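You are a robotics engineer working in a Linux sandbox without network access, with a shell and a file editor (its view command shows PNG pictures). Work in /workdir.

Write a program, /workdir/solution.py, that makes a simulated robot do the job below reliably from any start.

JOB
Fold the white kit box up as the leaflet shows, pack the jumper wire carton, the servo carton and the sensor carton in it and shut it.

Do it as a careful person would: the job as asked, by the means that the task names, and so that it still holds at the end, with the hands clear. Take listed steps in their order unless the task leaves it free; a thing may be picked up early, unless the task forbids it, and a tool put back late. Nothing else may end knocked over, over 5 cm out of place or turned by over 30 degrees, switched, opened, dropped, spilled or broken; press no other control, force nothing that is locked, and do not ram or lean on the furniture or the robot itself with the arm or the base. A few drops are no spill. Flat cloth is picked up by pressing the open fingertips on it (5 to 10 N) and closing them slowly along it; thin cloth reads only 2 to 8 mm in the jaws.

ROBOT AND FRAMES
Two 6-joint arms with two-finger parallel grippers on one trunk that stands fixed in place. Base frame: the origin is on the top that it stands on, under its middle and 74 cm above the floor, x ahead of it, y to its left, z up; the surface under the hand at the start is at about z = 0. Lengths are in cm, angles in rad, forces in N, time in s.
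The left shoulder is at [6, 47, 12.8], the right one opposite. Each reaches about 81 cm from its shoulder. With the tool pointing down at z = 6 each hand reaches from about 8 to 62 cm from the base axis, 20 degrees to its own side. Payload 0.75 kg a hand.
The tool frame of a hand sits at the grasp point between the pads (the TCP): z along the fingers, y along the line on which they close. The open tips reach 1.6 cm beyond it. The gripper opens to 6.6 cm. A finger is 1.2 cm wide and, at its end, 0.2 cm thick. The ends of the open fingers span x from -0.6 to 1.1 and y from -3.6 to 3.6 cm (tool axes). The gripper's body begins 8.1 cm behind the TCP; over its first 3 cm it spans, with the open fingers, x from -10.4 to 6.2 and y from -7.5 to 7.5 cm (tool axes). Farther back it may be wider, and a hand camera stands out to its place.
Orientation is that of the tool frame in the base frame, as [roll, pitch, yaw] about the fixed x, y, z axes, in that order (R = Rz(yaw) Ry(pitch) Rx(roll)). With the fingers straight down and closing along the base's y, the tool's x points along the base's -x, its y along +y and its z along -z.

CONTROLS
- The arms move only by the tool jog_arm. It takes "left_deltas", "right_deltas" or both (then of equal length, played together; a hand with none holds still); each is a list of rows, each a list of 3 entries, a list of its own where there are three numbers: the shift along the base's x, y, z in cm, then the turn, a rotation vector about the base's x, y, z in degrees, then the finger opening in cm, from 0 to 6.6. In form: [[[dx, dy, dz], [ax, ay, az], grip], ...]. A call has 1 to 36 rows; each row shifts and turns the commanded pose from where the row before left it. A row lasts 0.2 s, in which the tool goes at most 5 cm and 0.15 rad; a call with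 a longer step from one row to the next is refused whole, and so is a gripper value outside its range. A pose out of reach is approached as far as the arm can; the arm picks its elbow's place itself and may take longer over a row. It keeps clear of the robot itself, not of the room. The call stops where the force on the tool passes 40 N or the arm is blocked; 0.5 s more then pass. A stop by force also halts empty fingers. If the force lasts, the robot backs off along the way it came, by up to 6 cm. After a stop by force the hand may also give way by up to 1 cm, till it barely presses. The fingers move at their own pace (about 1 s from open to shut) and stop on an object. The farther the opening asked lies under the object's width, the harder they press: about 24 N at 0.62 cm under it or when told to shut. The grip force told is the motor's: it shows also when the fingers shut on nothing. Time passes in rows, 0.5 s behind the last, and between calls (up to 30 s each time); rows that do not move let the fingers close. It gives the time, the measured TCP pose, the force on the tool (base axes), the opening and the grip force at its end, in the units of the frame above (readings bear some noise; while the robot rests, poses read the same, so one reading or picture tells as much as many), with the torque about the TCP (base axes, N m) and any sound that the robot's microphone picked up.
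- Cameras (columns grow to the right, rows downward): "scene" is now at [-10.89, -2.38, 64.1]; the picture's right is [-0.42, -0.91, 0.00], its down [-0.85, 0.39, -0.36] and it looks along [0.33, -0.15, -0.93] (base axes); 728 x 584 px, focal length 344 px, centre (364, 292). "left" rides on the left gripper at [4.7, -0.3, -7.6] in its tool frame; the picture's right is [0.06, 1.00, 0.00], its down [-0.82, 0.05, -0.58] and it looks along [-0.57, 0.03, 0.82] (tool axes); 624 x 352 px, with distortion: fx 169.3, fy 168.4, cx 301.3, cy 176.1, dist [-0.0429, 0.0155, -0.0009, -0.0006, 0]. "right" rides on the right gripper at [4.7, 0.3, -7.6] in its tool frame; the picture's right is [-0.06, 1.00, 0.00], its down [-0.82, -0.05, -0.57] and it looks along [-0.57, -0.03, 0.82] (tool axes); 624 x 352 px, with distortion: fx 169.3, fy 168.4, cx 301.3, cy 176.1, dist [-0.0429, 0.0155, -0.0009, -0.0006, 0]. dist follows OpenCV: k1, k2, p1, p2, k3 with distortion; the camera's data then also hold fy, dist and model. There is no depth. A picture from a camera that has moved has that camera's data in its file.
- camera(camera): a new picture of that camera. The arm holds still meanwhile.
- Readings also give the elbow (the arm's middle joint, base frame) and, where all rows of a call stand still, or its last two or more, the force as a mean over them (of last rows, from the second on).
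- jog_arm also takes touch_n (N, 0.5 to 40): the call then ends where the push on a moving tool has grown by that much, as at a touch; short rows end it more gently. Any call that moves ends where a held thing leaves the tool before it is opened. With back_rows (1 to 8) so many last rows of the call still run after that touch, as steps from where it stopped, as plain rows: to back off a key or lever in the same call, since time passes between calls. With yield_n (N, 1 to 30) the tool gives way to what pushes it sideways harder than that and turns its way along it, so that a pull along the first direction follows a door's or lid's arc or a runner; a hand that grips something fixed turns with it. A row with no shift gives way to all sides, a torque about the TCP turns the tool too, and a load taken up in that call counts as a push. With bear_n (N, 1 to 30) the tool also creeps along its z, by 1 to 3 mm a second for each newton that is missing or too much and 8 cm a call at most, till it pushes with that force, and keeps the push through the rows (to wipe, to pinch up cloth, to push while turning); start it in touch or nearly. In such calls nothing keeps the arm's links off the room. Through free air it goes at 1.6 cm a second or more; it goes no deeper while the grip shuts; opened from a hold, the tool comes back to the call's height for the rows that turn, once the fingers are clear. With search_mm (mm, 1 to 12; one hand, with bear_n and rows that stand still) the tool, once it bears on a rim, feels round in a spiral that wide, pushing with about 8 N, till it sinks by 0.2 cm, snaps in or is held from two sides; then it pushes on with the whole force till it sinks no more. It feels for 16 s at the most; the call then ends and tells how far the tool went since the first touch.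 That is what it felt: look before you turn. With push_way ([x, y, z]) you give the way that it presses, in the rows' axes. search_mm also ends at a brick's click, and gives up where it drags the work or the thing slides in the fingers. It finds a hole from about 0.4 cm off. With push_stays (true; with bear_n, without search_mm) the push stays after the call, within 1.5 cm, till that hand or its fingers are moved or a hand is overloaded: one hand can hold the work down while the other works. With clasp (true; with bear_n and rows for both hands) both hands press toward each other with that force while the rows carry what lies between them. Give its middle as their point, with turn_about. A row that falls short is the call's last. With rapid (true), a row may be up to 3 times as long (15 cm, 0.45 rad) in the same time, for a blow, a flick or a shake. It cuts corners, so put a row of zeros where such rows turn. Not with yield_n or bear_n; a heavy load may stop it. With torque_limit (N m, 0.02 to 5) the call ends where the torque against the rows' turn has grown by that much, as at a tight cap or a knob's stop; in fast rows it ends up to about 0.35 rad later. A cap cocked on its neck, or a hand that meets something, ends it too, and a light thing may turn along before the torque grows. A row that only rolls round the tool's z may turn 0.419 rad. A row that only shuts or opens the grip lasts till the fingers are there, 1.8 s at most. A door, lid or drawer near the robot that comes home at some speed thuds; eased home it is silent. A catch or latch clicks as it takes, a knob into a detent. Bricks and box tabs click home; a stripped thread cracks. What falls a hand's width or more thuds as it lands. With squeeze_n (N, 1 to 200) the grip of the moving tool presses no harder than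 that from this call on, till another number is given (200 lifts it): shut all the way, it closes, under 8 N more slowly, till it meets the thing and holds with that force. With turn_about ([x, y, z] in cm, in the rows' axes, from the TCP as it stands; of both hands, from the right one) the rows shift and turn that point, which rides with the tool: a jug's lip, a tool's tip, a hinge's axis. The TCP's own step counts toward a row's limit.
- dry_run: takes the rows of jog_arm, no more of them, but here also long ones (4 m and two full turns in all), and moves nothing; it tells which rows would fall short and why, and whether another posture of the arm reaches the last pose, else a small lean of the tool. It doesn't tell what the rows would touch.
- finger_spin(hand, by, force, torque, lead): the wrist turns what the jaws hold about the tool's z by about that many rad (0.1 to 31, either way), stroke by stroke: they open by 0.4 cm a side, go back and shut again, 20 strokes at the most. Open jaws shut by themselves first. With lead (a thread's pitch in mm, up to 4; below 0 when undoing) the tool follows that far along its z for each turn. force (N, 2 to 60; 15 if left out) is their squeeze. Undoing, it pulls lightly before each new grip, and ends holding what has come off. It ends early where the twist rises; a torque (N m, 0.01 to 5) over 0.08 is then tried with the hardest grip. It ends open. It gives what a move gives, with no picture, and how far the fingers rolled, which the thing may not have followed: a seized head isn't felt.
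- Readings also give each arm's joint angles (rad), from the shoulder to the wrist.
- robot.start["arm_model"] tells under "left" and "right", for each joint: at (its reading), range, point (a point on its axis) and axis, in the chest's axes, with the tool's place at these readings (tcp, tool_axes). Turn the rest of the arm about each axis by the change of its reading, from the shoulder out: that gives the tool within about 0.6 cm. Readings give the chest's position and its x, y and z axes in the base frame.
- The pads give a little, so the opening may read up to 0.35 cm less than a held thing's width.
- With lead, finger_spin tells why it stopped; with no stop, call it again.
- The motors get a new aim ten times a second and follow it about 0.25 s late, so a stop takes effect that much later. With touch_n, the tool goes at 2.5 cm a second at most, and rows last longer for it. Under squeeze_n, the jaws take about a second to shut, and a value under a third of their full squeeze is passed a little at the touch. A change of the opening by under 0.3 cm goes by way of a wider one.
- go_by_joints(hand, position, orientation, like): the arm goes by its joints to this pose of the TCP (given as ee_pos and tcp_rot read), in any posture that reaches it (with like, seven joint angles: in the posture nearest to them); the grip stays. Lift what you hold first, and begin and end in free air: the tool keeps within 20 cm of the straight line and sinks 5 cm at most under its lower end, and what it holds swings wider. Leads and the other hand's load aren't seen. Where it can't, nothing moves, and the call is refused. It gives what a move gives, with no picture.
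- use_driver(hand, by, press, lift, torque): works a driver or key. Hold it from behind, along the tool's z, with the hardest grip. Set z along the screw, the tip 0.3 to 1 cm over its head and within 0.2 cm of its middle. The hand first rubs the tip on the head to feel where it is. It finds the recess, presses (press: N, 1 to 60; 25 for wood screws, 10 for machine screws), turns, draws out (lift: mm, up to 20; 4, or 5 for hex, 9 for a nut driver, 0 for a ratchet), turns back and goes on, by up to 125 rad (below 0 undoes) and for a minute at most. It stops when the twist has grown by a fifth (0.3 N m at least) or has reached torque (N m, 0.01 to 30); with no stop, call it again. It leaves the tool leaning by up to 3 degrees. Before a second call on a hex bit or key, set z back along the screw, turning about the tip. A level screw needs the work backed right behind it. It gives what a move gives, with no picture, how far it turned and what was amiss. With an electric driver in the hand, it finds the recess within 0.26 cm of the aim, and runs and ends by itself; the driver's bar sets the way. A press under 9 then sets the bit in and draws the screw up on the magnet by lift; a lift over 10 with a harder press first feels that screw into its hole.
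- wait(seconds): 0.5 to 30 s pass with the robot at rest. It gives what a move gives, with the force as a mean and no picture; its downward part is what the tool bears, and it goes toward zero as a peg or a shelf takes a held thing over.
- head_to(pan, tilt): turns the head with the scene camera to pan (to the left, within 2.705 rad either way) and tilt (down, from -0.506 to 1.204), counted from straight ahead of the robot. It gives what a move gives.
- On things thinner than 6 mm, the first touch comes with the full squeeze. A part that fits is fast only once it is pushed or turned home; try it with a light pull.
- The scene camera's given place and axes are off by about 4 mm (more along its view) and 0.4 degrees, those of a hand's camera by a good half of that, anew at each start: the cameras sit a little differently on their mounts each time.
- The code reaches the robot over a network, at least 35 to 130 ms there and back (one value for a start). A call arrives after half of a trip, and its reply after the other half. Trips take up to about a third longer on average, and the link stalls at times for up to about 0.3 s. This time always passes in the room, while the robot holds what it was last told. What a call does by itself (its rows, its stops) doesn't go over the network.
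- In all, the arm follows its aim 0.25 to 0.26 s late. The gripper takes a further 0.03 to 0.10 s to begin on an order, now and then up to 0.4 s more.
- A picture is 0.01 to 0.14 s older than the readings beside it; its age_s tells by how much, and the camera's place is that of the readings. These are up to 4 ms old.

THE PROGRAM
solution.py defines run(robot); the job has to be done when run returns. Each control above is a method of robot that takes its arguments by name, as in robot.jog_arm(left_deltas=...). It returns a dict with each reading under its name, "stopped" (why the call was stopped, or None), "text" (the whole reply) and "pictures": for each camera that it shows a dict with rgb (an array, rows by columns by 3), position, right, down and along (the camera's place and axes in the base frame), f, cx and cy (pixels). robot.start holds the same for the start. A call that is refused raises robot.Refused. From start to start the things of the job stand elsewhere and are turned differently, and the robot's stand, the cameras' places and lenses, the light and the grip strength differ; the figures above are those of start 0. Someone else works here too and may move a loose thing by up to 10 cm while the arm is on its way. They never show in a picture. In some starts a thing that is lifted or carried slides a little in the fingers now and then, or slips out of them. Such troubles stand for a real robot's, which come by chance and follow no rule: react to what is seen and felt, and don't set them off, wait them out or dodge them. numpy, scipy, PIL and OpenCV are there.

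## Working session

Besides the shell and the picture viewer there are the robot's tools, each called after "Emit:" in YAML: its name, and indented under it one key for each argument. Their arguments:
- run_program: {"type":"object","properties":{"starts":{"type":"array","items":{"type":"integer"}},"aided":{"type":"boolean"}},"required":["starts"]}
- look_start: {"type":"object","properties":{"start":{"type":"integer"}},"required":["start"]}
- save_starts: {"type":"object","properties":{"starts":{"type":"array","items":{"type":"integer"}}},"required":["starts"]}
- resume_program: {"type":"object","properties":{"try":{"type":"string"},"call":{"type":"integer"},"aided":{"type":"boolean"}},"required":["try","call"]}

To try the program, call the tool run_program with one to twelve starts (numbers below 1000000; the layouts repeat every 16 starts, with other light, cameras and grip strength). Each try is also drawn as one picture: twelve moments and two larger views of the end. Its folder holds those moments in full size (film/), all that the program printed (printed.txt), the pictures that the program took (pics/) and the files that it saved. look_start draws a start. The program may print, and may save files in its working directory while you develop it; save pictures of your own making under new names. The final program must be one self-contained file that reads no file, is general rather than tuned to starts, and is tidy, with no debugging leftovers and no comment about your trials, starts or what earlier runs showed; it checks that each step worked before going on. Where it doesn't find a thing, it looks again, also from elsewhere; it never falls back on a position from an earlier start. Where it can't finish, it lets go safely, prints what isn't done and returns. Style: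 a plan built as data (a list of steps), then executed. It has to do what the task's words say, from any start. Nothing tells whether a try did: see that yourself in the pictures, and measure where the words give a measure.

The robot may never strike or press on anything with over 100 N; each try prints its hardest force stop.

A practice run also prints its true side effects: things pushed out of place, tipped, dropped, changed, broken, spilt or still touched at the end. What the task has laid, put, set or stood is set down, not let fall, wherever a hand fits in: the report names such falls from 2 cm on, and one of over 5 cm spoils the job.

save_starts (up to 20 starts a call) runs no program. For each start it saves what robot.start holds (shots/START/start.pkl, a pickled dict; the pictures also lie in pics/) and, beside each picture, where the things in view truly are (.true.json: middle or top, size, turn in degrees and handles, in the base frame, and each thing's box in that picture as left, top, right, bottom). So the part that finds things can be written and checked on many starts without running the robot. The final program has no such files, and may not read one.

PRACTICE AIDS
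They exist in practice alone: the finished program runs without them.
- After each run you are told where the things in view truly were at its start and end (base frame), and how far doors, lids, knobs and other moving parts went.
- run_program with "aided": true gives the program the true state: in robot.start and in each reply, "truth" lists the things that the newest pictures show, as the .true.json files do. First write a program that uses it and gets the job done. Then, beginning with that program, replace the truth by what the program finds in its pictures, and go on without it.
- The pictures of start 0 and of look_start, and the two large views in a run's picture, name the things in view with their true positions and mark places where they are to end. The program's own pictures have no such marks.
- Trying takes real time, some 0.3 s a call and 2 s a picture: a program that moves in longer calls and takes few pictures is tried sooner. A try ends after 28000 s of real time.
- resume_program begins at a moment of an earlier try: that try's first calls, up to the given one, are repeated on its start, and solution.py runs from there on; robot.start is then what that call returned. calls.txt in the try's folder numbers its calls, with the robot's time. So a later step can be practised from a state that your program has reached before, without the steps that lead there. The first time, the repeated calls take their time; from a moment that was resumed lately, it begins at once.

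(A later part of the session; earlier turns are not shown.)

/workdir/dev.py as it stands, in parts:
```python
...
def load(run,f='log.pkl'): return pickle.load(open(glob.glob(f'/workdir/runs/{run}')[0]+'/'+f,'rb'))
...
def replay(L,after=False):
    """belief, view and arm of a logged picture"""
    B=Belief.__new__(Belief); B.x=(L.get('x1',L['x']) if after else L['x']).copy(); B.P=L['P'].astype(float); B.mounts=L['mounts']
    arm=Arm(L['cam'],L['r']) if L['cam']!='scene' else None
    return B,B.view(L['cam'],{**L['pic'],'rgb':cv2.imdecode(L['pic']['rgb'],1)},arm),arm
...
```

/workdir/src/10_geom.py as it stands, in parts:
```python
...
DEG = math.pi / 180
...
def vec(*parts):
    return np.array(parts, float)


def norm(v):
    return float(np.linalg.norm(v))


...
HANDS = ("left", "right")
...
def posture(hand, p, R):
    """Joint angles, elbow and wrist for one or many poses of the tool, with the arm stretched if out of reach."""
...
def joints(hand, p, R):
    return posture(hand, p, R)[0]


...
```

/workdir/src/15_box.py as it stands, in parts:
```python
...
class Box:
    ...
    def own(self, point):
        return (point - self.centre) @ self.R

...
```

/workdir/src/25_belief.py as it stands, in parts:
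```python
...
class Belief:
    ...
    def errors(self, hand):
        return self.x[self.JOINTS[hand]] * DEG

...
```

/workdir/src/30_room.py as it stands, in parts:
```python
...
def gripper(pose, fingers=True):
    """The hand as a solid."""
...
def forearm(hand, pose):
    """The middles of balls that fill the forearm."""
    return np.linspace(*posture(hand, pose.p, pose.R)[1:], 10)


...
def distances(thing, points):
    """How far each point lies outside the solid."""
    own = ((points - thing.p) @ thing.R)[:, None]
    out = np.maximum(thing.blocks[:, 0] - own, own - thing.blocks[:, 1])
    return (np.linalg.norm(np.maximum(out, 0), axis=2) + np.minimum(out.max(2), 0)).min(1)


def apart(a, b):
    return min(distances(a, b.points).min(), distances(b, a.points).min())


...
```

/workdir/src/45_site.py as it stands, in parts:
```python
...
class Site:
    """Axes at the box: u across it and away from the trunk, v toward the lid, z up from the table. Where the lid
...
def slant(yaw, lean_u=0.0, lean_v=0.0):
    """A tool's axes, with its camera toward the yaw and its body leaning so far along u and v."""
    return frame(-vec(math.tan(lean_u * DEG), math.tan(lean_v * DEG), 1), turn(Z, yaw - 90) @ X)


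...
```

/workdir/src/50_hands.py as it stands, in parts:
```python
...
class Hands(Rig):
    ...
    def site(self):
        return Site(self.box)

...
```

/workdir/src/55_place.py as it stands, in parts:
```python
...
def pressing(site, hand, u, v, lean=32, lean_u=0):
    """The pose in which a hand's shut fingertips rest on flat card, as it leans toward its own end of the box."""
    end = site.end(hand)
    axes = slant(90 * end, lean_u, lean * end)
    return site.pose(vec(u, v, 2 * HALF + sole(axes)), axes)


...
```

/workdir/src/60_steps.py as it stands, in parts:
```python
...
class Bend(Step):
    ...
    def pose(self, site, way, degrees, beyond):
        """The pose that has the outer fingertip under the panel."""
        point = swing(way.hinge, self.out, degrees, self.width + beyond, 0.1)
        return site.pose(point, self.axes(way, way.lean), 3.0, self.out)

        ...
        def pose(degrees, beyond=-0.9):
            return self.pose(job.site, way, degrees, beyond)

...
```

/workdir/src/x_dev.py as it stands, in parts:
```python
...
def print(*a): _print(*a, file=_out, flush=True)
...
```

```bash
cd /workdir; cat src/40_rig* src/45_site* src/55_place*
```

```text
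# ---------------------------------------------------------------- moving the arms

TIP = vec(0.3, 0, 1.63)  # the middle between the fingertips, in the tool's axes
OPEN = 6.6
STIFFNESS = vec(165, 250, 400, 45, 120, 20) * 100  # N cm for each rad


def tip_of(pose):
    return pose.p + pose.R @ TIP


def between(a, b, share):
    """The pose so far along the way on which the fingertips go straight."""
    R = rotmat(share * rotvec(b.R @ a.R.T)) @ a.R
    return Pose(tip_of(a) + share * (tip_of(b) - tip_of(a)) - R @ TIP, R, b.grip)


def trace(start, poses, step):
    """The path through the poses as one pose for each row."""
    out = []
    for a, b in zip([start] + poses, poses):
        angle = norm(rotvec(b.R @ a.R.T))
        n = max(1, math.ceil(max(norm(tip_of(b) - tip_of(a)) / step, angle / min(0.11, 0.1 * step)) - 0.01))
        out += [between(a, b, (k + 1) / n) for k in range(n)]
    return out


class Arm:
    """One arm's command and readings. Its soft joints trail and sag; that is learned and given in advance."""

    def __init__(self, hand, reading):
        self.hand = hand
        self.read(reading)
        self.aim = Pose(*read_pose(reading, hand), min(OPEN, max(0.0, self.gap)))
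        self.way, self.push, self.known = np.zeros(6), np.zeros(3), False
        # For each joint the trail and the sag for each 40 cm of lever, then the error of the command as kept here.
        self.servo = np.r_[vec(0.2, 0.85, 0.48, 0.2, 0.27, 0.24, 0, -1, -0.3, -0.8, -0.4, 0) * DEG, np.zeros(6)]
        self.P = np.diag(np.r_[vec(0.05, 0.25, 0.1, 0.05, 0.05, 0.05, 0, 0.2, 0.15, 0.3, 0.3, 0) * DEG, np.zeros(6)] ** 2)
        self.lost(0.6, 0.5)

    def read(self, reading):
        self.q = joints(self.hand, *read_pose(reading, self.hand))
        self.gap = float(reading[self.hand + "_finger_gap"])
        self.force = np.array(reading[self.hand + "_ft_force"], float)

    def lost(self, cm, degrees):
        """Notes that the command is known only so well."""
        self.servo[12:], self.P[12:], self.P[:, 12:] = 0, 0, 0
        self.P[12:, 12:] = np.diag(([cm] * 3 + [degrees * DEG] * 3)) ** 2

    def stopped(self):
        """After a stop the command is where the tool was; unless it leans on something, it has sagged since."""
        links = chain(self.hand, self.q)
        sag = self.servo[6:12] * levers(links, links.p)[2] / 40
        sunk = np.sign(sag) * np.maximum(np.abs(sag) - self.servo[:6] / 2, 0) * (self.push[2] > -5)
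        self.aim, self.known = Pose(*chain(self.hand, self.q - sunk)[:2], self.aim.grip), False

    def command(self, q, way, push):
        """The pose to ask for, so that joints which turn this way come to rest at q and the tips push so."""
        links = chain(self.hand, q)
        torque = push @ levers(links, tip_of(links))
        lead = self.servo[:6] * way - self.servo[6:12] * levers(links, links.p)[2] / 40 + torque / STIFFNESS
        return chain(self.hand, q + lead)

    def plan(self, path, errors, push, lead):
        """The commands for a path of true poses, a row each; an empty path lets the joints rest.
        The push and the share of the trail that is given in advance may be lists, spread over the path."""
        if not path:
            if self.push.any() or not self.way.any():
                return [self.aim]
            self.way = np.zeros(6)
            return [Pose(*self.command(self.q, self.way, self.push)[:2], self.aim.grip)]
        self.begun, at, out, pushes, leads = self.q, self.q, [], np.reshape(push, (-1, 3)), np.ravel(lead)
        for k, pose in enumerate(path):
            q = joints(self.hand, pose.p, pose.R) - errors
            self.way = np.clip(self.way + (q - at) / (0.07 * DEG), -1, 1)
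            force = pushes[k * len(pushes) // len(path)]
            force = force + (self.push - force) * max(0, 1 - (k + 1) / min(3, len(path)))
            out.append(Pose(*self.command(q, self.way * leads[k * len(leads) // len(path)], force)[:2], pose.grip))
            at = q
        self.push = force
        return out

    def row(self, pose):
        """The row toward this command, cut to what one row may do."""
        shift, spin = pose.p - self.aim.p, rotvec(pose.R @ self.aim.R.T)
        share = min(1, 4.9 / max(norm(shift), 1e-9), 0.148 / max(norm(spin), 1e-9))
        self.aim = Pose(self.aim.p + share * shift, rotmat(share * spin) @ self.aim.R, pose.grip)
        return [(share * shift).tolist(), (share * spin / DEG).tolist(), float(pose.grip)]

    def learn(self):
        """Corrects trail, sag and command by where a free move came to rest."""
        links = chain(self.hand, self.q)
        lever = levers(links, links.p)
        H = np.c_[np.diag(-self.way), np.diag(lever[2] / 40), np.linalg.inv(np.vstack([lever, links.axes.T]))]
        miss = self.q - joints(self.hand, self.aim.p, self.aim.R) - H @ self.servo
        sure = (np.abs(self.way) > 0.99) & ((self.q - self.begun) * self.way > 0.3 * DEG)
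        scatter = np.diag(np.r_[np.zeros(12), [0.11] * 3, [0.2 * DEG] * 3] ** 2)
        spread = H @ (self.P + scatter) @ H.T + np.diag((0.1 * DEG + np.where(sure, 0, self.servo[:6])) ** 2)
        surprise = miss @ np.linalg.solve(spread, miss)
        self.known &= surprise < 60
        if surprise < 25:
            gain = self.P @ H.T @ np.linalg.inv(spread)
            self.servo += gain @ miss
            self.P -= gain @ H @ self.P
            self.aim = Pose(self.aim.p + self.servo[12:15], rotmat(self.servo[15:]) @ self.aim.R, self.aim.grip)
            self.servo[12:] = 0


class Rig:
    """The robot, moved in true poses and seen through what is believed."""

    load = None  # the carton in the fingers
    clicks = 0  # how many have been heard

    def __init__(self, robot):
        self.robot = robot
        self.arms = {hand: Arm(hand, robot.start) for hand in HANDS}
        self.belief = Belief(robot.start)
        self.reply = robot.start

    @property
    def box(self):
        return self.belief.box

    def call(self, control, **arguments):
        try:
            reply = getattr(self.robot, control)(**arguments)
        except self.robot.Refused as why:
            raise Trouble(f"{control} was refused ({why})") from None
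        if "left_ee_pos" in reply:
            self.reply = reply
            self.clicks += sum(line.count("click") for line in reply["text"].splitlines() if line.startswith("heard"))
            for arm in self.arms.values():
                arm.read(reply)
        return reply

    def pose(self, hand):
        arm = self.arms[hand]
        return Pose(*chain(hand, arm.q + self.belief.errors(hand))[:2], arm.aim.grip)

    def move(self, paths, step=3.0, push=None, lead=1.0, free=True, **options):
        """Takes each hand through its poses, so many cm a row, with the tips pushing as told for that hand."""
        plans = {}
        for hand, arm in self.arms.items():
            path = trace(self.pose(hand), list(paths.get(hand, [])), step)
            if path and min(spare(joints(hand, pose.p, pose.R)) for pose in path) < -0.03:
                raise Trouble(f"the {hand} hand can't reach where it has to go")
            plans[hand] = arm.plan(path, self.belief.errors(hand), (push or {}).get(hand, np.zeros(3)), lead)
        count, first = max(map(len, plans.values())), 0
        while first < count:
            rows, last = {hand: [] for hand in HANDS}, min(count, first + 34)
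            for k in range(first, first + 36):
                wanted = {hand: plan[min(k, last - 1, len(plan) - 1)] for hand, plan in plans.items()}
                if k >= last and all(norm(wanted[h].p - self.arms[h].aim.p) < 1e-3 for h in HANDS):
                    break
                for hand, arm in self.arms.items():
                    rows[hand].append(arm.row(wanted[hand]))
            moving = {hand + "_deltas": rows[hand] for hand in HANDS if hand in paths or np.any(rows[hand][0][0])}
            cut = self.jog(**moving, **options)
            first = min(first + cut - 1, count - 1) if cut else last
        for hand in paths:
            if free and not self.arms[hand].push.any():
                self.arms[hand].learn()

    def jog(self, **arguments):
        """Plays rows. If card that springs out of the fingers cuts them short, gives the number of that row."""
        reply = self.call("jog_arm", **arguments)
        stopped = reply["stopped"]
        for hand, arm in self.arms.items():
            arm.known &= f"{hand} hand out of reach" not in reply["text"]
        if not stopped:
            return 0
        for arm in self.arms.values():
            arm.stopped()
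        if "left the tool" in stopped and not self.load:
            return int(re.search(r"\d+", stopped).group())
        for arm in self.arms.values():
            arm.way, arm.push = np.zeros(6), np.zeros(3)
        raise Trouble(f"a move was stopped ({stopped})")

    def anchor(self, hand):
        """Sets the arm's command outright, in free air, so that it is known."""
        arm = self.arms[hand]
        p, R = arm.command(arm.q, np.zeros(6), np.zeros(3))[:2]
        self.call("go_by_joints", hand=hand, position=p.tolist(),
                  orientation=Rotation.from_matrix(R).as_euler("xyz").tolist())
        arm.aim, arm.way, arm.known = Pose(p, R, arm.aim.grip), np.zeros(6), True
        arm.lost(0.04, 0.05)

    def bear(self, hand, extra):
        """Lets a hand that rests on something push by so much more."""
        arm = self.arms[hand]
        links = chain(hand, arm.q)
        q = joints(hand, arm.aim.p, arm.aim.R) + extra @ levers(links, tip_of(links)) / STIFFNESS
        arm.push = arm.push + extra
        self.jog(**{hand + "_deltas": [arm.row(Pose(*chain(hand, q)[:2], arm.aim.grip))]})

    def view(self, camera):
        picture = self.call("camera", camera=camera)["pictures"][camera]
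        return self.belief.view(camera, picture, self.arms.get(camera))

# ---------------------------------------------------------------- poses at the box

class Site:
    """Axes at the box: u across it and away from the trunk, v toward the lid, z up from the table. Where the lid
    lies to the robot's right they are a mirror image, and the hands change roles."""

    def __init__(self, box):
        self.box, self.mirror = box, 1 if math.cos(box.yaw * DEG) > 0 else -1
        self.R = box.R * (self.mirror, 1, 1)
        self.front, self.back = HANDS[::-self.mirror]

    def end(self, hand):
        """Which way along v this hand's shoulder lies."""
        return 1 if hand == self.back else -1

    def name(self, part, s=0):
        return named(part, s * self.mirror) if s else part

    def fold(self, part, s=0):
        return self.box.folds[self.name(part, s)]

    def at(self, point):
        return self.box.centre + self.R @ point

    def own(self, point):
        return (point - self.box.centre) @ self.R

    def on(self, part, s, point):
        """Where a point of the flat blank is now, in these axes."""
        return self.own(self.box.on(self.name(part, s), vec(*point) * (self.mirror, 1, 1)))

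    def pose(self, point, axes, grip=0.0, finger=None):
        """The pose that has the middle of the fingertips at the point, or the tip of the finger on that side."""
        tips = point - (grip / 2 * np.sign(axes[:, 1] @ finger) * axes[:, 1] if finger is not None else 0)
        R = self.R @ axes * (1, self.mirror, 1)
        return Pose(self.at(tips) - R @ TIP, R, grip)


def slant(yaw, lean_u=0.0, lean_v=0.0):
    """A tool's axes, with its camera toward the yaw and its body leaning so far along u and v."""
    return frame(-vec(math.tan(lean_u * DEG), math.tan(lean_v * DEG), 1), turn(Z, yaw - 90) @ X)


def sole(axes):
    """How far the lowest corner of a fingertip lies under its middle."""
    return 0.52 * abs(axes[2, 0]) + 0.2 * abs(axes[2, 1])


def swing(hinge, out, degrees, radius, under=0.0):
    """The point of a panel that has swung up from the table about the hinge; under is taken from its middle plane."""
    c, s = math.cos(degrees * DEG), math.sin(degrees * DEG)
    return hinge + out * (radius * c + under * s) + Z * (radius * s - under * c)

# ---------------------------------------------------------------- where to put the box for a step

AMPLE = 2.5  # more room than this is of no use


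class Way:
    """One way to do a part of a step: each hand's telling poses, what it is worth at best, and its settings."""

    def __init__(self, poses, worth=AMPLE, **settings):
        self.poses, self.worth = poses, worth
        self.__dict__.update(settings)


def rooms_of(ways, room, shifts):
    """The room that each way leaves, for each shift of the box."""
    known = {}
    for way in ways:
        for hand, poses in way.poses.items():
            if id(poses) not in known:
                known[id(poses)] = room.for_hand(hand, poses, shifts)
    return np.array([np.min([known[id(poses)] for poses in way.poses.values()], 0).clip(max=AMPLE) + way.worth - AMPLE
                     for way in ways])


class Need:
    """The room that a step takes at the box."""

    def __init__(self, step, job):
        site = job.site
        self.step, self.box, self.parts = step, site.box, step.parts(job)
        self.points = thinned(np.vstack([panel_points(site.box.folded(folds)) for folds in [{}] + step.shapes(site)]))
        self.spoilt = [place - self.box.place for place in job.mishaps[str(step)]]

    def mishaps(self, shifts):
        """How often the step has failed near each shift of the box."""
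        return sum(np.linalg.norm((shifts.moves - move) / (3.5, 3.5, 10), axis=1) < 1 for move in self.spoilt)

    def room(self, room, shifts=STAY):
        return np.min([room.for_box(self.box, self.points, shifts)]
                      + [rooms_of(ways, room, shifts).max(0) for ways in self.parts], 0)

    def ways(self, room, shifts=STAY):
        """The best way for each part, at one place."""
        return [ways[np.argmax(rooms_of(ways, room, shifts))] for ways in self.parts]

    def ground(self, ways=None):
        """The points near the table that the box and the hands pass."""
        poses = [pose for way in ways or [ways[0] for ways in self.parts] for poses in way.poses.values() for pose in poses]
        points = np.vstack([self.points] + [gripper(pose).points for pose in poses])
        return points[points[:, 2] < 3.5]


def gaps(points, shifts, name, lying):
    """How far a carton lies from the points, for each shift of them."""
    length, width, _ = CARTONS[name].size
    spine = lying.p + np.outer((-0.5, 0, 0.5), turn(Z, lying.yaw) @ X) * (length - width + 1)
    return spatial.cKDTree(points[:, :2]).query(shifts.undone(spine)[..., :2])[0].min(1) - width / 2 - 0.5


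def crowding(points, shifts, cartons):
    """How many cartons lie among the points, for each shift of them."""
    return sum(gaps(points, shifts, *carton) < 1.5 for carton in cartons.items())


class Places:
    """The places to which the box can be taken, as a grid round where it is, with the cheapest route to each."""

    def __init__(self, site, room, cartons, dislike):
        self.site, self.room, self.cartons, box = site, room, cartons, site.box
        here = vec(*box.centre[:2], (box.yaw + 90) % 180 - 90)
        axes = [step * np.arange(min(0, math.ceil((low - at) / step)), max(0, (high - at) // step) + 1)
                for at, (low, high, step) in zip(here, ((0, 38, 2), (-28, 28, 2), (-45, 45, 7)))]
        grid = np.stack(np.meshgrid(*axes, indexing="ij"), -1)
        self.shifts = Shifts(box.centre, grid)
        self.here = np.argmin(np.abs(self.shifts.moves).sum(1))
        # The box is best square to the robot, and where its walls won't shut the trunk in.
        u, v, _ = site.own(self.shifts.undone(np.zeros((1, 3)))[:, 0]).T
        self.astray = 0.6 * np.abs(self.shifts.moves[:, 2] + here[2]) + 300 * ((abs(u) < 12) & (v > -25) & (v < 12))
        self.points, self.carriers = thinned(panel_points(box)), carriers(site)
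        self.link(np.arange(len(u)).reshape(grid.shape[:3]), dislike)

    def link(self, index, dislike):
        """Finds the routes in a graph with a layer for each way to hold the box, and a first one for none."""
        free = self.room.for_box(self.site.box, self.points, self.shifts)
        toll = 1 + 12 * np.maximum(0, 2 - free) + 3 * crowding(self.points, self.shifts, self.cartons)
        toll += 30 * (free < min(0.5, free[self.here] - 0.2))
        passable, count, edges = free > min(-0.4, free[self.here] - 0.2), index.size, []
        padded = np.pad(index, 1, constant_values=-1)
        for layer, (way, room) in enumerate(zip(self.carriers, rooms_of(self.carriers, self.room, self.shifts)), 1):
            held = np.append(passable & (room > 0.8), False)
            nodes = np.flatnonzero(held)
            edges += [(nodes, nodes + layer * count, np.full(len(nodes), way.cost + dislike(way))),
                      (nodes + layer * count, nodes, np.ones(len(nodes)))]
            for step in itertools.product((-1, 0, 1), repeat=3):
                if any(step) and (way.turns or not step[2]):
                    ends = np.roll(padded, step, (0, 1, 2))[1:-1, 1:-1, 1:-1].ravel()[nodes]
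                    a, b = nodes[held[ends]], ends[held[ends]]
                    edges.append((a + layer * count, b + layer * count, 2 * norm(step) * (toll[b] + AMPLE - room[b])))
        a, b, cost = (np.concatenate(column) for column in zip(*edges))
        graph = sparse.csr_matrix((cost, (a, b)), shape=(count * (len(self.carriers) + 1),) * 2)
        cost, self.before = sparse.csgraph.dijkstra(graph, indices=self.here, return_predecessors=True)
        self.cost = cost[:count]

    def best(self, needs):
        """The cheapest pair of a step's need and a place for it, as cost, need and place's number."""
        order, best = np.argsort(self.cost)[:np.isfinite(self.cost).sum()], (np.inf,)
        for batch in np.split(order, range(1, len(order), 400)):
            shifts = Shifts(self.site.box.centre, self.shifts.moves[batch])
            for need in needs:
                if self.cost[batch[0]] < best[0]:
                    room = need.room(self.room, shifts)
                    cost = (self.cost[batch] + 20 * (AMPLE - room) + 150 * np.maximum(0, 1.2 - room)
                            + 1000 * (room < 0.3)
                            + self.astray[batch] + 25 * crowding(need.ground(), shifts, self.cartons)
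                            + 25 * need.mishaps(shifts))
                    best = min(best, (cost.min(), need, batch[np.argmin(cost)]), key=lambda option: option[0])
        return best

    def route(self, place):
        """The legs to a place: each a way to hold the box and the moves that it passes."""
        nodes, count = [place], len(self.cost)
        while nodes[0] != self.here:
            nodes.insert(0, self.before[nodes[0]])
        return [(self.carriers[layer - 1], self.shifts.moves[np.array(list(run)) % count])
                for layer, run in itertools.groupby(nodes, lambda node: node // count) if layer]


def pressing(site, hand, u, v, lean=32, lean_u=0):
    """The pose in which a hand's shut fingertips rest on flat card, as it leans toward its own end of the box."""
    end = site.end(hand)
    axes = slant(90 * end, lean_u, lean * end)
    return site.pose(vec(u, v, 2 * HALF + sole(axes)), axes)


def carriers(site):
    """The ways to take hold of the box: to pinch a wall that stands, or to press on the card and drag it."""
    def pinch(hand, point, yaw):
        return Way({hand: [site.pose(point, slant(yaw), 3.0)]}, name=(hand, *point, yaw), turns=True, pinched=True, cost=20)

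    def drag(spots, cost):
        poses = {hand: [pressing(site, hand, *spot)] for hand, spot in spots.items()}
        return Way(poses, name=tuple(spots.items()), turns=len(spots) > 1, pinched=False, cost=cost)

    ways = [drag({site.back: (0, 18, 16)}, 45)]
    if site.fold("front") > 80:
        return ways + [pinch(site.front, vec(0, -8.3, 2.8), yaw) for yaw in (0, 180)]
    for s, hand in itertools.product((1, -1), HANDS):
        if site.fold("side", s) > 70:
            ways += [pinch(hand, vec(9.15 * s, 0, 3), yaw) for yaw in (90, -90)]
    return ways + [drag({site.back: (2, 4, 16)}, 35), drag({site.front: (2, 3, 25)}, 35),
                   drag({site.back: (2, 22, 20), site.front: (2, -5, 32)}, 35),
                   drag({site.back: (2, 20, 20), site.front: (4, -17, 32)}, 40)]
```

```bash
cd /workdir; cat last; for s in 24 16 21; do echo "-- $s"; awk '/== the inner wall/{p=1} p{print} /== the jumper/{exit}' runs/072*start$s/out.txt | grep -v 'look#\|leads\|find ' | cut -c1-170 | head -$([ $s = 24 ] && echo 34 || echo 13); done; cat src/22_cartons.py
```

```text
#!/bin/bash
# ./last [start] [grep -v pattern]
n=${RUN:-$(ls /workdir/runs | tail -1 | cut -c1-3)}
for d in /workdir/runs/${n}_start${1:-*}; do echo "== $d"; cut -c1-${W:-170} $d/out.txt | grep -Ev "${2:-^XXX}" | tail -${T:-200}; done
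-- 24
== the inner wall worth=2.0 yaw=0 hand=right
   strayed? 0.53 0.53
#269 748s [40. 33.  0.  4. 25.] (16.9,6.3,11.0,t0) F=41  |r [ -0.12 -14.23   7.88] F=[-6 -9 -2] g=4.37
#270 751s [70 55 12  4 25] (16.9,6.3,11.0,t0) F=81 T=42  |r [-0.02 -7.41  8.32] F=[ -6 -12  -1] g=4.38
#271 753s [86. 80. 15.  4. 25.] (16.9,6.3,11.0,t0) I=9 F=90 T=74  |r [ 0.03 -4.52  5.81] F=[ -6 -12   3] g=4.98
#272 755s [86. 95. 25.  4. 25.] (16.9,6.3,11.0,t0) T=93  |r [ 0.03 -4.61  4.52] F=[1 5 8] g=4.71
   ! 756.2 ['stopped in row 3 (right hand): the held thing left the tool; the commanded pose is now the measured one']
#274 758s [86. 95. 48.  3. 17.] (16.9,6.3,11.0,t0) I=34 Sl=90 F=88 T=96  |r [ 0.03 -5.9   3.5 ] F=[-6 -8  2] g=3.40
   ! 758.8 ['stopped in row 4 (right hand): the held thing left the tool; the commanded pose is now the measured one']
#276 760s [86. 92. 62.  3.  6.] (16.9,6.3,11.0,t0) I=37  |r [-0.05 -6.14  3.38] F=[-5 -7  3] g=2.81
   ! 761.3 ['stopped in row 4 (right hand): the force on the tool passed its limit at 40 N (the readings are from after the']
Trouble with the inner wall: a move was stopped (stopped in row 4 (right hand): the force on the tool passed its limit at 40 N (the readings are from after the stop) (han
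#277 761s trouble (16.9,6.3,11.0,t0) I=32 T=91  |l [0.04 5.24 0.4 ] F=[0 7 3] g=0.00 |r [ 0.46 -7.72  3.8 ] F=[5 7 6] g=4.22
#287 783s located (16.8,7.0,11.0,t0) I=17 F=50 T=55 
plan the inner wall room 2.5 move [ 0. -4. -7.] legs [3]
#290 794s pinched (17.0,7.0,11.0,t0)   |l [9.1  0.11 2.67] F=[ 0 -2  6] g=0.19
#291 796s carried (16.6,3.2,3.0,t1)   |l [ 7.87 -4.79  3.06] F=[-3 15 -1] g=0.19
#294 803s located (16.6,3.1,3.0,t0)  
plan the inner wall room 2.3 move [0. 0. 0.] legs []
== the inner wall worth=2.5 yaw=0 hand=right
   strayed? 0.55 0.55
#303 824s [53. 50. 17.  4. 25.] (16.6,3.1,3.0,t0)   |r [  0.07 -10.16   8.36] F=[ -4 -10  -2] g=4.44
#304 825s [70 55 12  4 25] (16.6,3.1,3.0,t0) F=62 T=58  |r [ 0.17 -7.47  8.21] F=[ -4 -12  -2] g=4.44
#305 827s [86. 80. 15.  4. 25.] (16.6,3.1,3.0,t0) F=90 T=55  |r [ 0.15 -4.08  7.44] F=[-4 -9 18] g=4.95
   ! 828.8 ['stopped in row 6 (right hand): the force on the tool passed its limit at 53 N (the readings are from after the']
Trouble with the inner wall: a move was stopped (stopped in row 6 (right hand): the force on the tool passed its limit at 53 N (the readings are from after the stop); the
#306 829s trouble (16.6,3.1,3.0,t0) fr=101 fl=101  |l [0.05 5.26 0.51] F=[1 0 5] g=0.00 |r [ 0.14 -6.37  6.3 ] F=[-1 -7  2] g=4.63
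#315 849s located (16.4,5.2,3.0,t0) F=51 fr=90 fl=90 
plan the inner wall room 2.3 move [0. 6. 0.] legs [4]
#318 860s pinched (16.8,5.2,3.0,t0)   |l [ 9.19 -0.    2.81] F=[ 2 -4  7] g=0.20
#319 862s carried (16.3,11.2,3.0,t0)   |l [9.12 6.   2.86] F=[  4 -14   3] g=0.20
#322 868s located (16.3,11.3,3.0,t0)  
plan the inner wall room 2.2 move [0. 0. 0.] legs []
== the inner wall worth=2.5 yaw=0 hand=right
-- 16
== the inner wall worth=2.5 yaw=0 hand=right
   strayed? 0.63 0.63
#274 762s [38. 32.  0.  4. 25.] (20.5,-1.2,1.0,t0) F=39  |r [ -0.05 -14.59   7.72] F=[-3 -7 -5] g=4.41
#275 765s [70 55 12  4 25] (20.5,-1.2,1.0,t0) I=2 F=78 T=49  |r [ 0.1  -7.45  8.42] F=[ -6 -12  -1] g=4.38
#276 767s [86. 80. 15.  4. 25.] (20.5,-1.2,1.0,t0) I=7 F=90 T=77  |r [ 0.14 -4.51  5.91] F=[ -4 -10   4] g=5.00
#277 768s [86. 95. 25.  4. 25.] (20.5,-1.2,1.0,t0) I=14 F=87 T=96  |r [ 0.12 -4.83  4.38] F=[ 1  3 10] g=4.74
#278 770s [86. 95. 48.  3. 17.] (20.5,-1.2,1.0,t0) I=28 T=98  |r [ 0.11 -5.59  3.67] F=[-5 -8  5] g=3.44
   ! 770.9 ['stopped in row 3 (right hand): the held thing left the tool; the commanded pose is now the measured one']
#280 772s [86. 92. 62.  3.  6.] (20.5,-1.2,1.0,t0) I=45  |r [ 0.07 -6.3   3.23] F=[-4 -9  2] g=2.78
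#282 776s shut (20.5,-1.2,1.0,t0) I=84 F=89 T=82  |r [ 0.12 -7.94  1.8 ] F=[ 3 13 -3] g=1.81
#283 778s rock -4 (20.5,-1.2,1.0,t0) I=108 T=70  |r [ 0.16 -8.23  1.91] F=[ 3 12 -2] g=0.96
#284 779s rock 7 (20.5,-1.2,1.0,t0) I=102 F=90 T=79  |r [ 0.09 -8.35  1.85] F=[ -5 -16   0] g=0.92
#285 780s rock -6 (20.5,-1.2,1.0,t0)   |r [ 0.14 -8.28  1.81] F=[ 4 16  0] g=0.95
-- 21
== the inner wall worth=2.5 yaw=0 hand=left
   strayed? 0.40 0.40
#235 667s [37. 33.  0.  4. 25.] (19.3,-9.5,-177.0,t0) F=38  |l [  0.14 -14.54   7.38] F=[ -2 -11  -1] g=4.38
#236 670s [70 55 12  4 25] (19.3,-9.5,-177.0,t0) F=80 T=44  |l [ 0.23 -7.37  8.2 ] F=[ -2 -13  -1] g=4.37
#237 672s [86. 80. 15.  4. 25.] (19.3,-9.5,-177.0,t0) fl=91 F=90 T=74 I=7  |l [ 0.21 -4.5   5.82] F=[ -2 -12   4] g=4.98
#238 674s [86. 95. 25.  4. 25.] (19.3,-9.5,-177.0,t0) F=86 T=95 I=11  |l [ 0.21 -4.81  4.49] F=[-1  4  8] g=4.72
#239 676s [86. 95. 48.  3. 17.] (19.3,-9.5,-177.0,t0) Sl=90 T=97 I=25  |l [ 0.23 -5.6   3.82] F=[-1 -5  4] g=3.45
#240 678s [86. 92. 62.  3.  6.] (19.3,-9.5,-177.0,t0) F=88 I=40  |l [ 0.24 -5.99  3.32] F=[-3 -8  5] g=2.89
#242 682s shut (19.3,-9.5,-177.0,t0) F=90 T=70 I=110  |l [ 0.22 -8.07  1.82] F=[ 3 18  5] g=0.86
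#243 683s rock -4 (19.3,-9.5,-177.0,t0)   |l [ 0.21 -8.    1.74] F=[ 3 19  3] g=0.87
   ! 684.5 ['heard: click, click']
#244 684s rock 7 (19.3,-9.5,-177.0,t0) T=80 I=100  |l [ 0.24 -8.09  1.66] F=[ -3 -16   2] g=0.87
#250 704s located (19.2,-9.8,-177.0,t0)  

# ---------------------------------------------------------------- the cartons

Carton = namedtuple("Carton", "size coloured")
Lying = namedtuple("Lying", "p yaw")
CARTONS = {
    "jumper wire carton": Carton(vec(9.6, 4.2, 1.8), lambda r, g, b: (b > 1.55 * r + 4) & (b > 1.15 * g)),
    "servo carton": Carton(vec(5.8, 4.0, 2.0), lambda r, g, b: (r > 1.5 * g) & (r > 3.3 * b + 15)),
    "sensor carton": Carton(vec(6.2, 4.4, 2.0), lambda r, g, b: (g > 1.4 * r + 4) & (g > 1.2 * b)),
}
STRIPE = 0.29  # the share of a carton's width that is white


def find_carton(view, name, base=0.0):
    """Where the carton lies whose coloured top shows whole, or None."""
    size, coloured = CARTONS[name]
    top, best = base + size[2], (0.9, None)
    count, blobs, stats, _ = cv2.connectedComponentsWithStats(coloured(*view.smooth.transpose(2, 0, 1)).astype(np.uint8))
    for k in np.flatnonzero(stats[1:, cv2.CC_STAT_AREA] > 40) + 1:
        rows, columns = np.nonzero(blobs == k)
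        light = view.smooth[rows, columns].max(1)
        uv = np.c_[columns, rows][light > 0.76 * np.percentile(light, 70)]
        points = view.ground(uv.astype(float), top)
        middle, (length, width), yaw = cv2.minAreaRect(points[:, :2].astype(np.float32))
        if width > length:
            length, width, yaw = width, length, yaw + 90
        middle, across = vec(*middle, top), turn(Z, yaw) @ Y
        grain = norm(middle - view.p) / view.f
        beside = middle + np.outer((1, -1), across * size[1] / 2)[:, None] + np.outer((-0.4, 0.4), np.cross(Z, across) * size[0])
        white = view.colours(view.pixels(beside)).min(2).mean(1)
        miss = abs(length + grain - size[0]) + abs(width + grain - (1 - STRIPE) * size[1])
        if miss < best[0]:
            best = (miss, Lying(middle + across * np.sign(white[0] - white[1]) * STRIPE * size[1] / 2 - size[2] * Z, yaw))
    return best[1]
```

```bash
cd /workdir; grep 'Trouble with the inner' runs/072*start24/out.txt | head -1 | cut -c150-600; sed -n '276,277p' runs/072*start24/calls.txt | cut -c1-700; cat src/20_view.py | sed -n 1,141p | grep -n 'def \|"""' | head -40
```

```text
 after the stop) (hand on the other arm); the commanded pose is now the measured one).
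276 760.0 s jog_arm
277 761.3 s jog_arm
4:def camera_axes(picture):
8:def colour_cast(rgb):
9:    """How the picture shows white, taken from its brightest parts."""
17:    """A picture without distortion and colour cast, and the place of its camera."""
19:    def __init__(self, picture):
33:    def local(self, points):
36:    def pixels(self, points):
40:    def shows(self, points, margin=3):
44:    def rays(self, uv):
47:    def ground(self, uv, z=0.0):
48:        """The points at height z that these pixels show."""
52:    def slopes(self, points, ways):
53:        """By how many pixels along the given ways the points move for each cm in space."""
57:    def colours(self, uv):
61:    def card_or_wood(self, rgb):
62:        """1 for the colours of card, -1 for those of the table, else 0."""
65:    def cover(self, box):
66:        """Which pixels show the box's white faces."""
77:def behind(box, eye, points, before=None):
78:    """Which points the box hides from the eye; with before, any panel nearer than so far along the ray counts."""
94:def silhouette(view, box):
95:    """The box's edges that stand against the room: panel's number, place on the blank, pixel and outward way."""
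111:def find_edges(view, uv, out, reach, fits):
112:    """How far along its way each pixel's edge lies, and whether there is one. fits(inside, outside) rates colours."""
127:def is_card(rgb):
131:def is_table(rgb):
135:def card_on_table(inside, outside):
139:def finger_on_card(inside, outside):
```

```bash
cd /workdir; sed -n 1,112p src/30_room.py; grep -ho 'stopped in row[^;]*' runs/0{68,69,72}*/out.txt | grep -v 'left the tool' | grep -o '(hand[^)]*)\|([a-z ]* on [^)]*)' | sort | uniq -c
```

```text
# ---------------------------------------------------------------- room for the hands

FINGER = np.array([[(-0.3, 0, 0.9), (1.0, 0.4, 1.63)], [(-0.7, 0.1, 0), (1.15, 0.9, 0.9)],
                   [(-1.6, 0.15, -2.3), (1.9, 1.9, 0)], [(-2.7, 0.35, -7.6), (3, 2.7, -2.3)]])
BODY = np.array([[(-3, -7.5, -10.1), (3, 7.5, -7.6)], [(3, -2, -9.8), (6.2, 2, -7.3)],
                 [(-10.5, -2.3, -14.8), (-3, 2.3, -9.7)], [(-3.3, -3.7, -22), (3.3, 3.7, -10.1)]])
TRUNK = [(vec(0, 0, z), 5.3) for z in (0, 1.5)] + [(vec(-0.35 * max(0, z - 9), 0, z), 3.2) for z in range(4, 50, 2)]
BASE = np.array([[(-10, -7, 0), (10, 7, 3)], [(-7, -10, 0), (7, 10, 3)], [(-19, -6, 0), (0, 6, 8)],
                 [(-6, -6, 0), (6, 6, 18)]])
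SHOULDER = [(10.5, 13.5), (6.5, 20)]  # radii and heights of what the hands keep out of at an arm's base
ARM = 4.0  # the forearm's radius
BALL = np.array([unit(way) for way in itertools.product((-1, 0, 1), repeat=3) if any(way)])
Solid = namedtuple("Solid", "p R blocks points")


def thinned(points, step=1.5):
    return points[np.unique(np.round(points / step), axis=0, return_index=True)[1]]


def edge_points(blocks, step=2.0):
    """Points along the edges of blocks, each given by its lowest and its highest corner."""
    out = []
    for low, high in blocks:
        grid = np.stack(np.meshgrid(*[np.linspace(a, b, math.ceil((b - a) / step) + 1)
                                      for a, b in zip(low, high)]), -1).reshape(-1, 3)
        out.append(grid[((grid == low) | (grid == high)).sum(1) >= 2])
    return np.vstack(out)


FINGER_POINTS, BODY_POINTS = np.vstack([edge_points(FINGER[[0, 2]], 9), edge_points(FINGER[3:], 6)]), edge_points(BODY, 3)


def solid(p, R, blocks):
    blocks = np.array(blocks, float)
    return Solid(p, R, blocks, edge_points(blocks) @ R.T + p)


def gripper(pose, fingers=True):
    """The hand as a solid."""
    blocks, points = BODY, BODY_POINTS
    if fingers:
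        one, rim = FINGER + pose.grip / 2 * Y, FINGER_POINTS + pose.grip / 2 * Y
        blocks = np.vstack([blocks, one, np.sort(one * (1, -1, 1), 1)])
        points = np.vstack([points, rim, rim * (1, -1, 1)])
    return Solid(pose.p, pose.R, blocks, points @ pose.R.T + pose.p)


def forearm(hand, pose):
    """The middles of balls that fill the forearm."""
    return np.linspace(*posture(hand, pose.p, pose.R)[1:], 10)


def ball(middle, radius):
    return middle + radius * BALL


def robot_bodies(poses):
    """The robot as clouds of points, each filling a convex part."""
    bodies = [np.vstack([ball(*a), ball(*b)]) for a, b in zip(TRUNK, TRUNK[1:])]
    for hand, pose in poses.items():
        base, _, elbow, wrist = chain(hand, joints(hand, pose.p, pose.R)).points[:4]
        bodies += [edge_points([block], 30) + base * (1, 1, 0) for block in BASE] + [gripper(pose).points]
        bodies += [np.vstack([ball(a, 5), ball(b, 5)]) for a, b in ((base, elbow), (elbow, wrist))]
    return bodies


def distances(thing, points):
    """How far each point lies outside the solid."""
    own = ((points - thing.p) @ thing.R)[:, None]
    out = np.maximum(thing.blocks[:, 0] - own, own - thing.blocks[:, 1])
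    return (np.linalg.norm(np.maximum(out, 0), axis=2) + np.minimum(out.max(2), 0)).min(1)


def apart(a, b):
    return min(distances(a, b.points).min(), distances(b, a.points).min())


def between_hands(poses):
    """The room between the two hands and their forearms."""
    a, b = (gripper(poses[hand]) for hand in HANDS)
    arm_a, arm_b = (forearm(hand, poses[hand]) for hand in HANDS)
    return min(apart(a, b), distances(a, arm_b).min() - ARM, distances(b, arm_a).min() - ARM,
               np.linalg.norm(arm_a[:, None] - arm_b, axis=2).min() - 2 * ARM)


def off_things(hand, pose, things):
    own, arm = gripper(pose), forearm(hand, pose)
    return min([min(apart(own, thing), distances(thing, arm).min() - ARM) for thing in things], default=99.0)


def panel_solids(box):
    """The box's panels that stand above the table, as solids."""
    out = []
    for name, (R, t) in box.frames.items():
        if box.corners(name)[:, 2].max() > 1:
            outline = np.array(PANELS[name].outline)
            out.append(solid(t, R, [[(*outline.min(0), -HALF), (*outline.max(0), HALF)]]))
    return out


def panel_points(box, step=2.0):
    """Points spread over all panels."""
    clouds = []
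    for name in NAMES:
        outline = np.array(PANELS[name].outline, np.float32)
        grid = itertools.product(*[np.arange(low, high, step) for low, high in zip(outline.min(0), outline.max(0))])
        inner = [(x, y, 0) for x, y in grid if cv2.pointPolygonTest(outline, (float(x), float(y)), True) > 0.8]
        clouds += [box.corners(name), box.on(name, np.vstack([RIM_AT[RIM_PANEL == NAMES.index(name)][::5], *inner]))]
    return np.vstack(clouds)


      1 (hand on the other arm)
```

```bash
cd /workdir; cat dev.py; grep -h 'Trouble' runs/072*/out.txt | grep stopped | sed 's/.*Trouble with//; s/(the readings are from after the stop)//; s/a move was stopped//; s/the force on the tool passed its limit//' | cut -c1-150
```

```text
import pickle,sys,glob,json,time
exec("".join(l for f in sorted(glob.glob('/workdir/src/[0-9][0-9]_*.py')) for l in open(f) if not l.endswith("# REAL\n")))
np.set_printoptions(precision=2,suppress=True,linewidth=200)
SHORT={'front':'F','top':'T','inner':'I','back':'B','lid':'L','flap':'P','right side':'Sr','left side':'Sl','right front ear':'fr','left front ear':'fl','right back ear':'br','left back ear':'bl','right wing':'Wr','left wing':'Wl'}
def sheet(ims,cols,name='pics/a.png',scale=1):
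    h=max(i.shape[0] for i in ims); w=max(i.shape[1] for i in ims); rows=-(-len(ims)//cols)
    S=np.zeros((h*rows,w*cols,3),np.uint8)
    for k,i in enumerate(ims): S[k//cols*h:k//cols*h+i.shape[0],k%cols*w:k%cols*w+i.shape[1]]=i
    cv2.imwrite('/workdir/'+name,cv2.resize(S,None,fx=scale,fy=scale,interpolation=cv2.INTER_AREA if scale<1 else cv2.INTER_CUBIC)[...,::-1])
def load(run,f='log.pkl'): return pickle.load(open(glob.glob(f'/workdir/runs/{run}')[0]+'/'+f,'rb'))
def start(s): return pickle.load(open(f'/workdir/shots/{s}/start.pkl','rb'))
def replay(L,after=False):
    """belief, view and arm of a logged picture"""
    B=Belief.__new__(Belief); B.x=(L.get('x1',L['x']) if after else L['x']).copy(); B.P=L['P'].astype(float); B.mounts=L['mounts']
    arm=Arm(L['cam'],L['r']) if L['cam']!='scene' else None
    return B,B.view(L['cam'],{**L['pic'],'rgb':cv2.imdecode(L['pic']['rgb'],1)},arm),arm
def wire(view,box,col=(0,255,0),im=None):
    im=view.rgb.copy() if im is None else im
    for n in NAMES:
        c=box.corners(n); P=np.vstack([np.linspace(a,b,20) for a,b in zip(c,np.roll(c,-1,0))]); ok=view.local(P)[:,2]>1; uv=np.clip(view.pixels(P),-3000,3000).astype(int)
        for k in range(len(P)-1):
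            if ok[k] and ok[k+1]: cv2.line(im,tuple(map(int,uv[k])),tuple(map(int,uv[k+1])),col,1)
    return im
def pic(L,after=True):
    B,v,_=replay(L,after); im=wire(v,B.box); cv2.putText(im,f"#{L['n']}",(5,20),0,0.6,(255,255,0),2); return im
def pics(run,ns,cols=2,scale=1):
    log=load(run); sheet([pic(min(log,key=lambda L:abs(L['n']-n))) for n in ns],cols,scale=scale)
def errs(B,T,lim=3):
    e={k:(B.x[B.KEYS.index(k)]-v+180)%360-180 for k,v in T.items()}
    return "(%.2f,%.2f,%.1f) "%tuple(e.get(k,0) for k in("x","y","yaw"))+" ".join(f"{SHORT[k]}{v:+.0f}" for k,v in e.items() if k in FOLDS and abs(v)>lim)
def room_of(run):
    t,h=load(run,'state.pkl')[0][1]['room']; return Room(t,h.astype(float))
 the flap:  (stopped in row 14 (left hand):  at 44 N ; the commanded pose is now the measured one).
 the flap:  (stopped in row 14 (left hand):  at 44 N ; the commanded pose is now the measured one).
 the inner wall:  (stopped in row 4 (right hand):  at 40 N  (hand on the other arm); the commanded pose is now the measured one).
 the inner wall:  (stopped in row 6 (right hand):  at 53 N ; the commanded pose is now the measured one).
 the inner wall:  (stopped in row 6 (right hand):  at 44 N ; the commanded pose is now the measured one).
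 the inner wall:  (stopped in row 7 (right hand):  at 45 N ; the commanded pose is now the measured one).
 the inner wall:  (stopped in row 5 (right hand):  at 54 N ; the commanded pose is now the measured one).
 the inner wall:  (stopped in row 7 (right hand):  at 50 N ; the commanded pose is now the measured one).
 the inner wall:  (stopped in row 6 (right hand):  at 57 N ; the commanded pose is now the measured one).
    raise Trouble(f" ({stopped})")
<run_path>.Trouble:  (stopped in row 6 (right hand):  at 57 N ; the commanded pose is now the measured one)
 the flap:  (stopped in row 15 (right hand):  at 44 N ; the commanded pose is now the measured one).
```

```bash
cd /workdir; cat > t10.py <<'E'
from dev import *
log=load('072*start24')
L=[L for L in log if 260<L['n']<277][-1]; print(L['n'],L['cam'])
B,v,_=replay(L,True); site=Site(B.box)
print(B.errors('left')/DEG,B.errors('right')/DEG)
held=pressing(site,site.back,0,5,22)
for lean,z,g in ((0,2.8,4.2),(5,1.4,4.2),(-6,3.3,2.8),(12,1.4,0)):
    w=site.pose(vec(0,-9+max(g,1.4)/2,z),slant(0,0,lean),g)
    P={site.front:w,site.back:held}
    a,b=(gripper(P[h]) for h in HANDS); A,Bb=(forearm(h,P[h]) for h in HANDS)
    print(lean,'gg %.1f g-arm %.1f %.1f arm-arm %.1f'%(apart(a,b),distances(a,Bb).min()-4,distances(b,A).min()-4,np.linalg.norm(A[:,None]-Bb,axis=2).min()-8))
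    k=np.argmin(distances(a,b.points)); print('  ',distances(a,b.points).min(),site.own(b.points[k]), (b.points[k]-b.p)@b.R,(b.points[k]-a.p)@a.R)
for h,p in ((site.front,w),(site.back,held)): print(h,[site.own(x) for x in posture(h,p.p,p.R)[1:]], joints(h,p.p,p.R))
print({k:v for k,v in L['r'].items() if 'joint' in k or 'elbow' in k})
E
python3 t10.py; ls runs/072*start24 runs/072*start24/film | head -40
```

```text
268 right
[ 0.99  0.38 -0.42 -1.8  -1.12  2.04] [ 0.46  0.57 -0.5  -2.12  1.16 -0.09]
0 gg -0.0 g-arm 5.3 9.7 arm-arm 12.1
   -0.034946063136031214 [-0.3   0.6  14.53] [  0.   -7.5 -10.1] [-9.04 -0.3  -9.73]
5 gg 1.2 g-arm 2.9 9.9 arm-arm 10.0
   1.5061342548015526 [ 3.   -1.93 15.73] [  3.3   -3.7  -13.07] [-11.83   3.    -9.9 ]
-6 gg 0.5 g-arm 8.1 11.0 arm-arm 15.1
   0.8181591809138506 [-0.3  -1.37 15.75] [ -0.   -7.5 -10.1] [-11.32  -0.3  -10.13]
12 gg 0.8 g-arm 1.7 9.0 arm-arm 8.7
   1.1048355067521076 [ 3.   -1.62 15.01] [  3.3   -3.7  -13.08] [-11.28   3.    -9.35]
right [array([-11.21, -29.57,  33.38]), array([-0.3 , -3.8 , 22.56])] [ 1.35  0.64  1.3  -0.08  1.4  -1.95]
left [array([-2.51, 33.59, 42.17]), array([ 0.  , 12.82, 20.66])] [ 1.27  0.09  2.28  0.12  0.39 -0.22]
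{'left_joint angles': [1.26, 0.084, 0.0, 2.293, 0.138, 0.405, -0.25], 'left_elbow': [8.62, 38.93, 42.31], 'right_joint angles': [1.026, 0.01, 0.0, 2.229, 0.527, 0.606, -2.642], 'right_elbow': [9.37, -41.55, 42.49], "right joints allow a turn about the tool's z of": [5.585, -0.349]}
runs/072_start24:
calls.txt
film
film.png
log.pkl
out.txt
pics
printed.txt
solution.py
state.pkl

runs/072_start24/film:
00_0s.png
01_63s.png
02_114s.png
03_282s.png
04_457s.png
05_628s.png
06_718s.png
07_810s.png
08_947s.png
09_1064s.png
10_1111s.png
11_1159s.png
```

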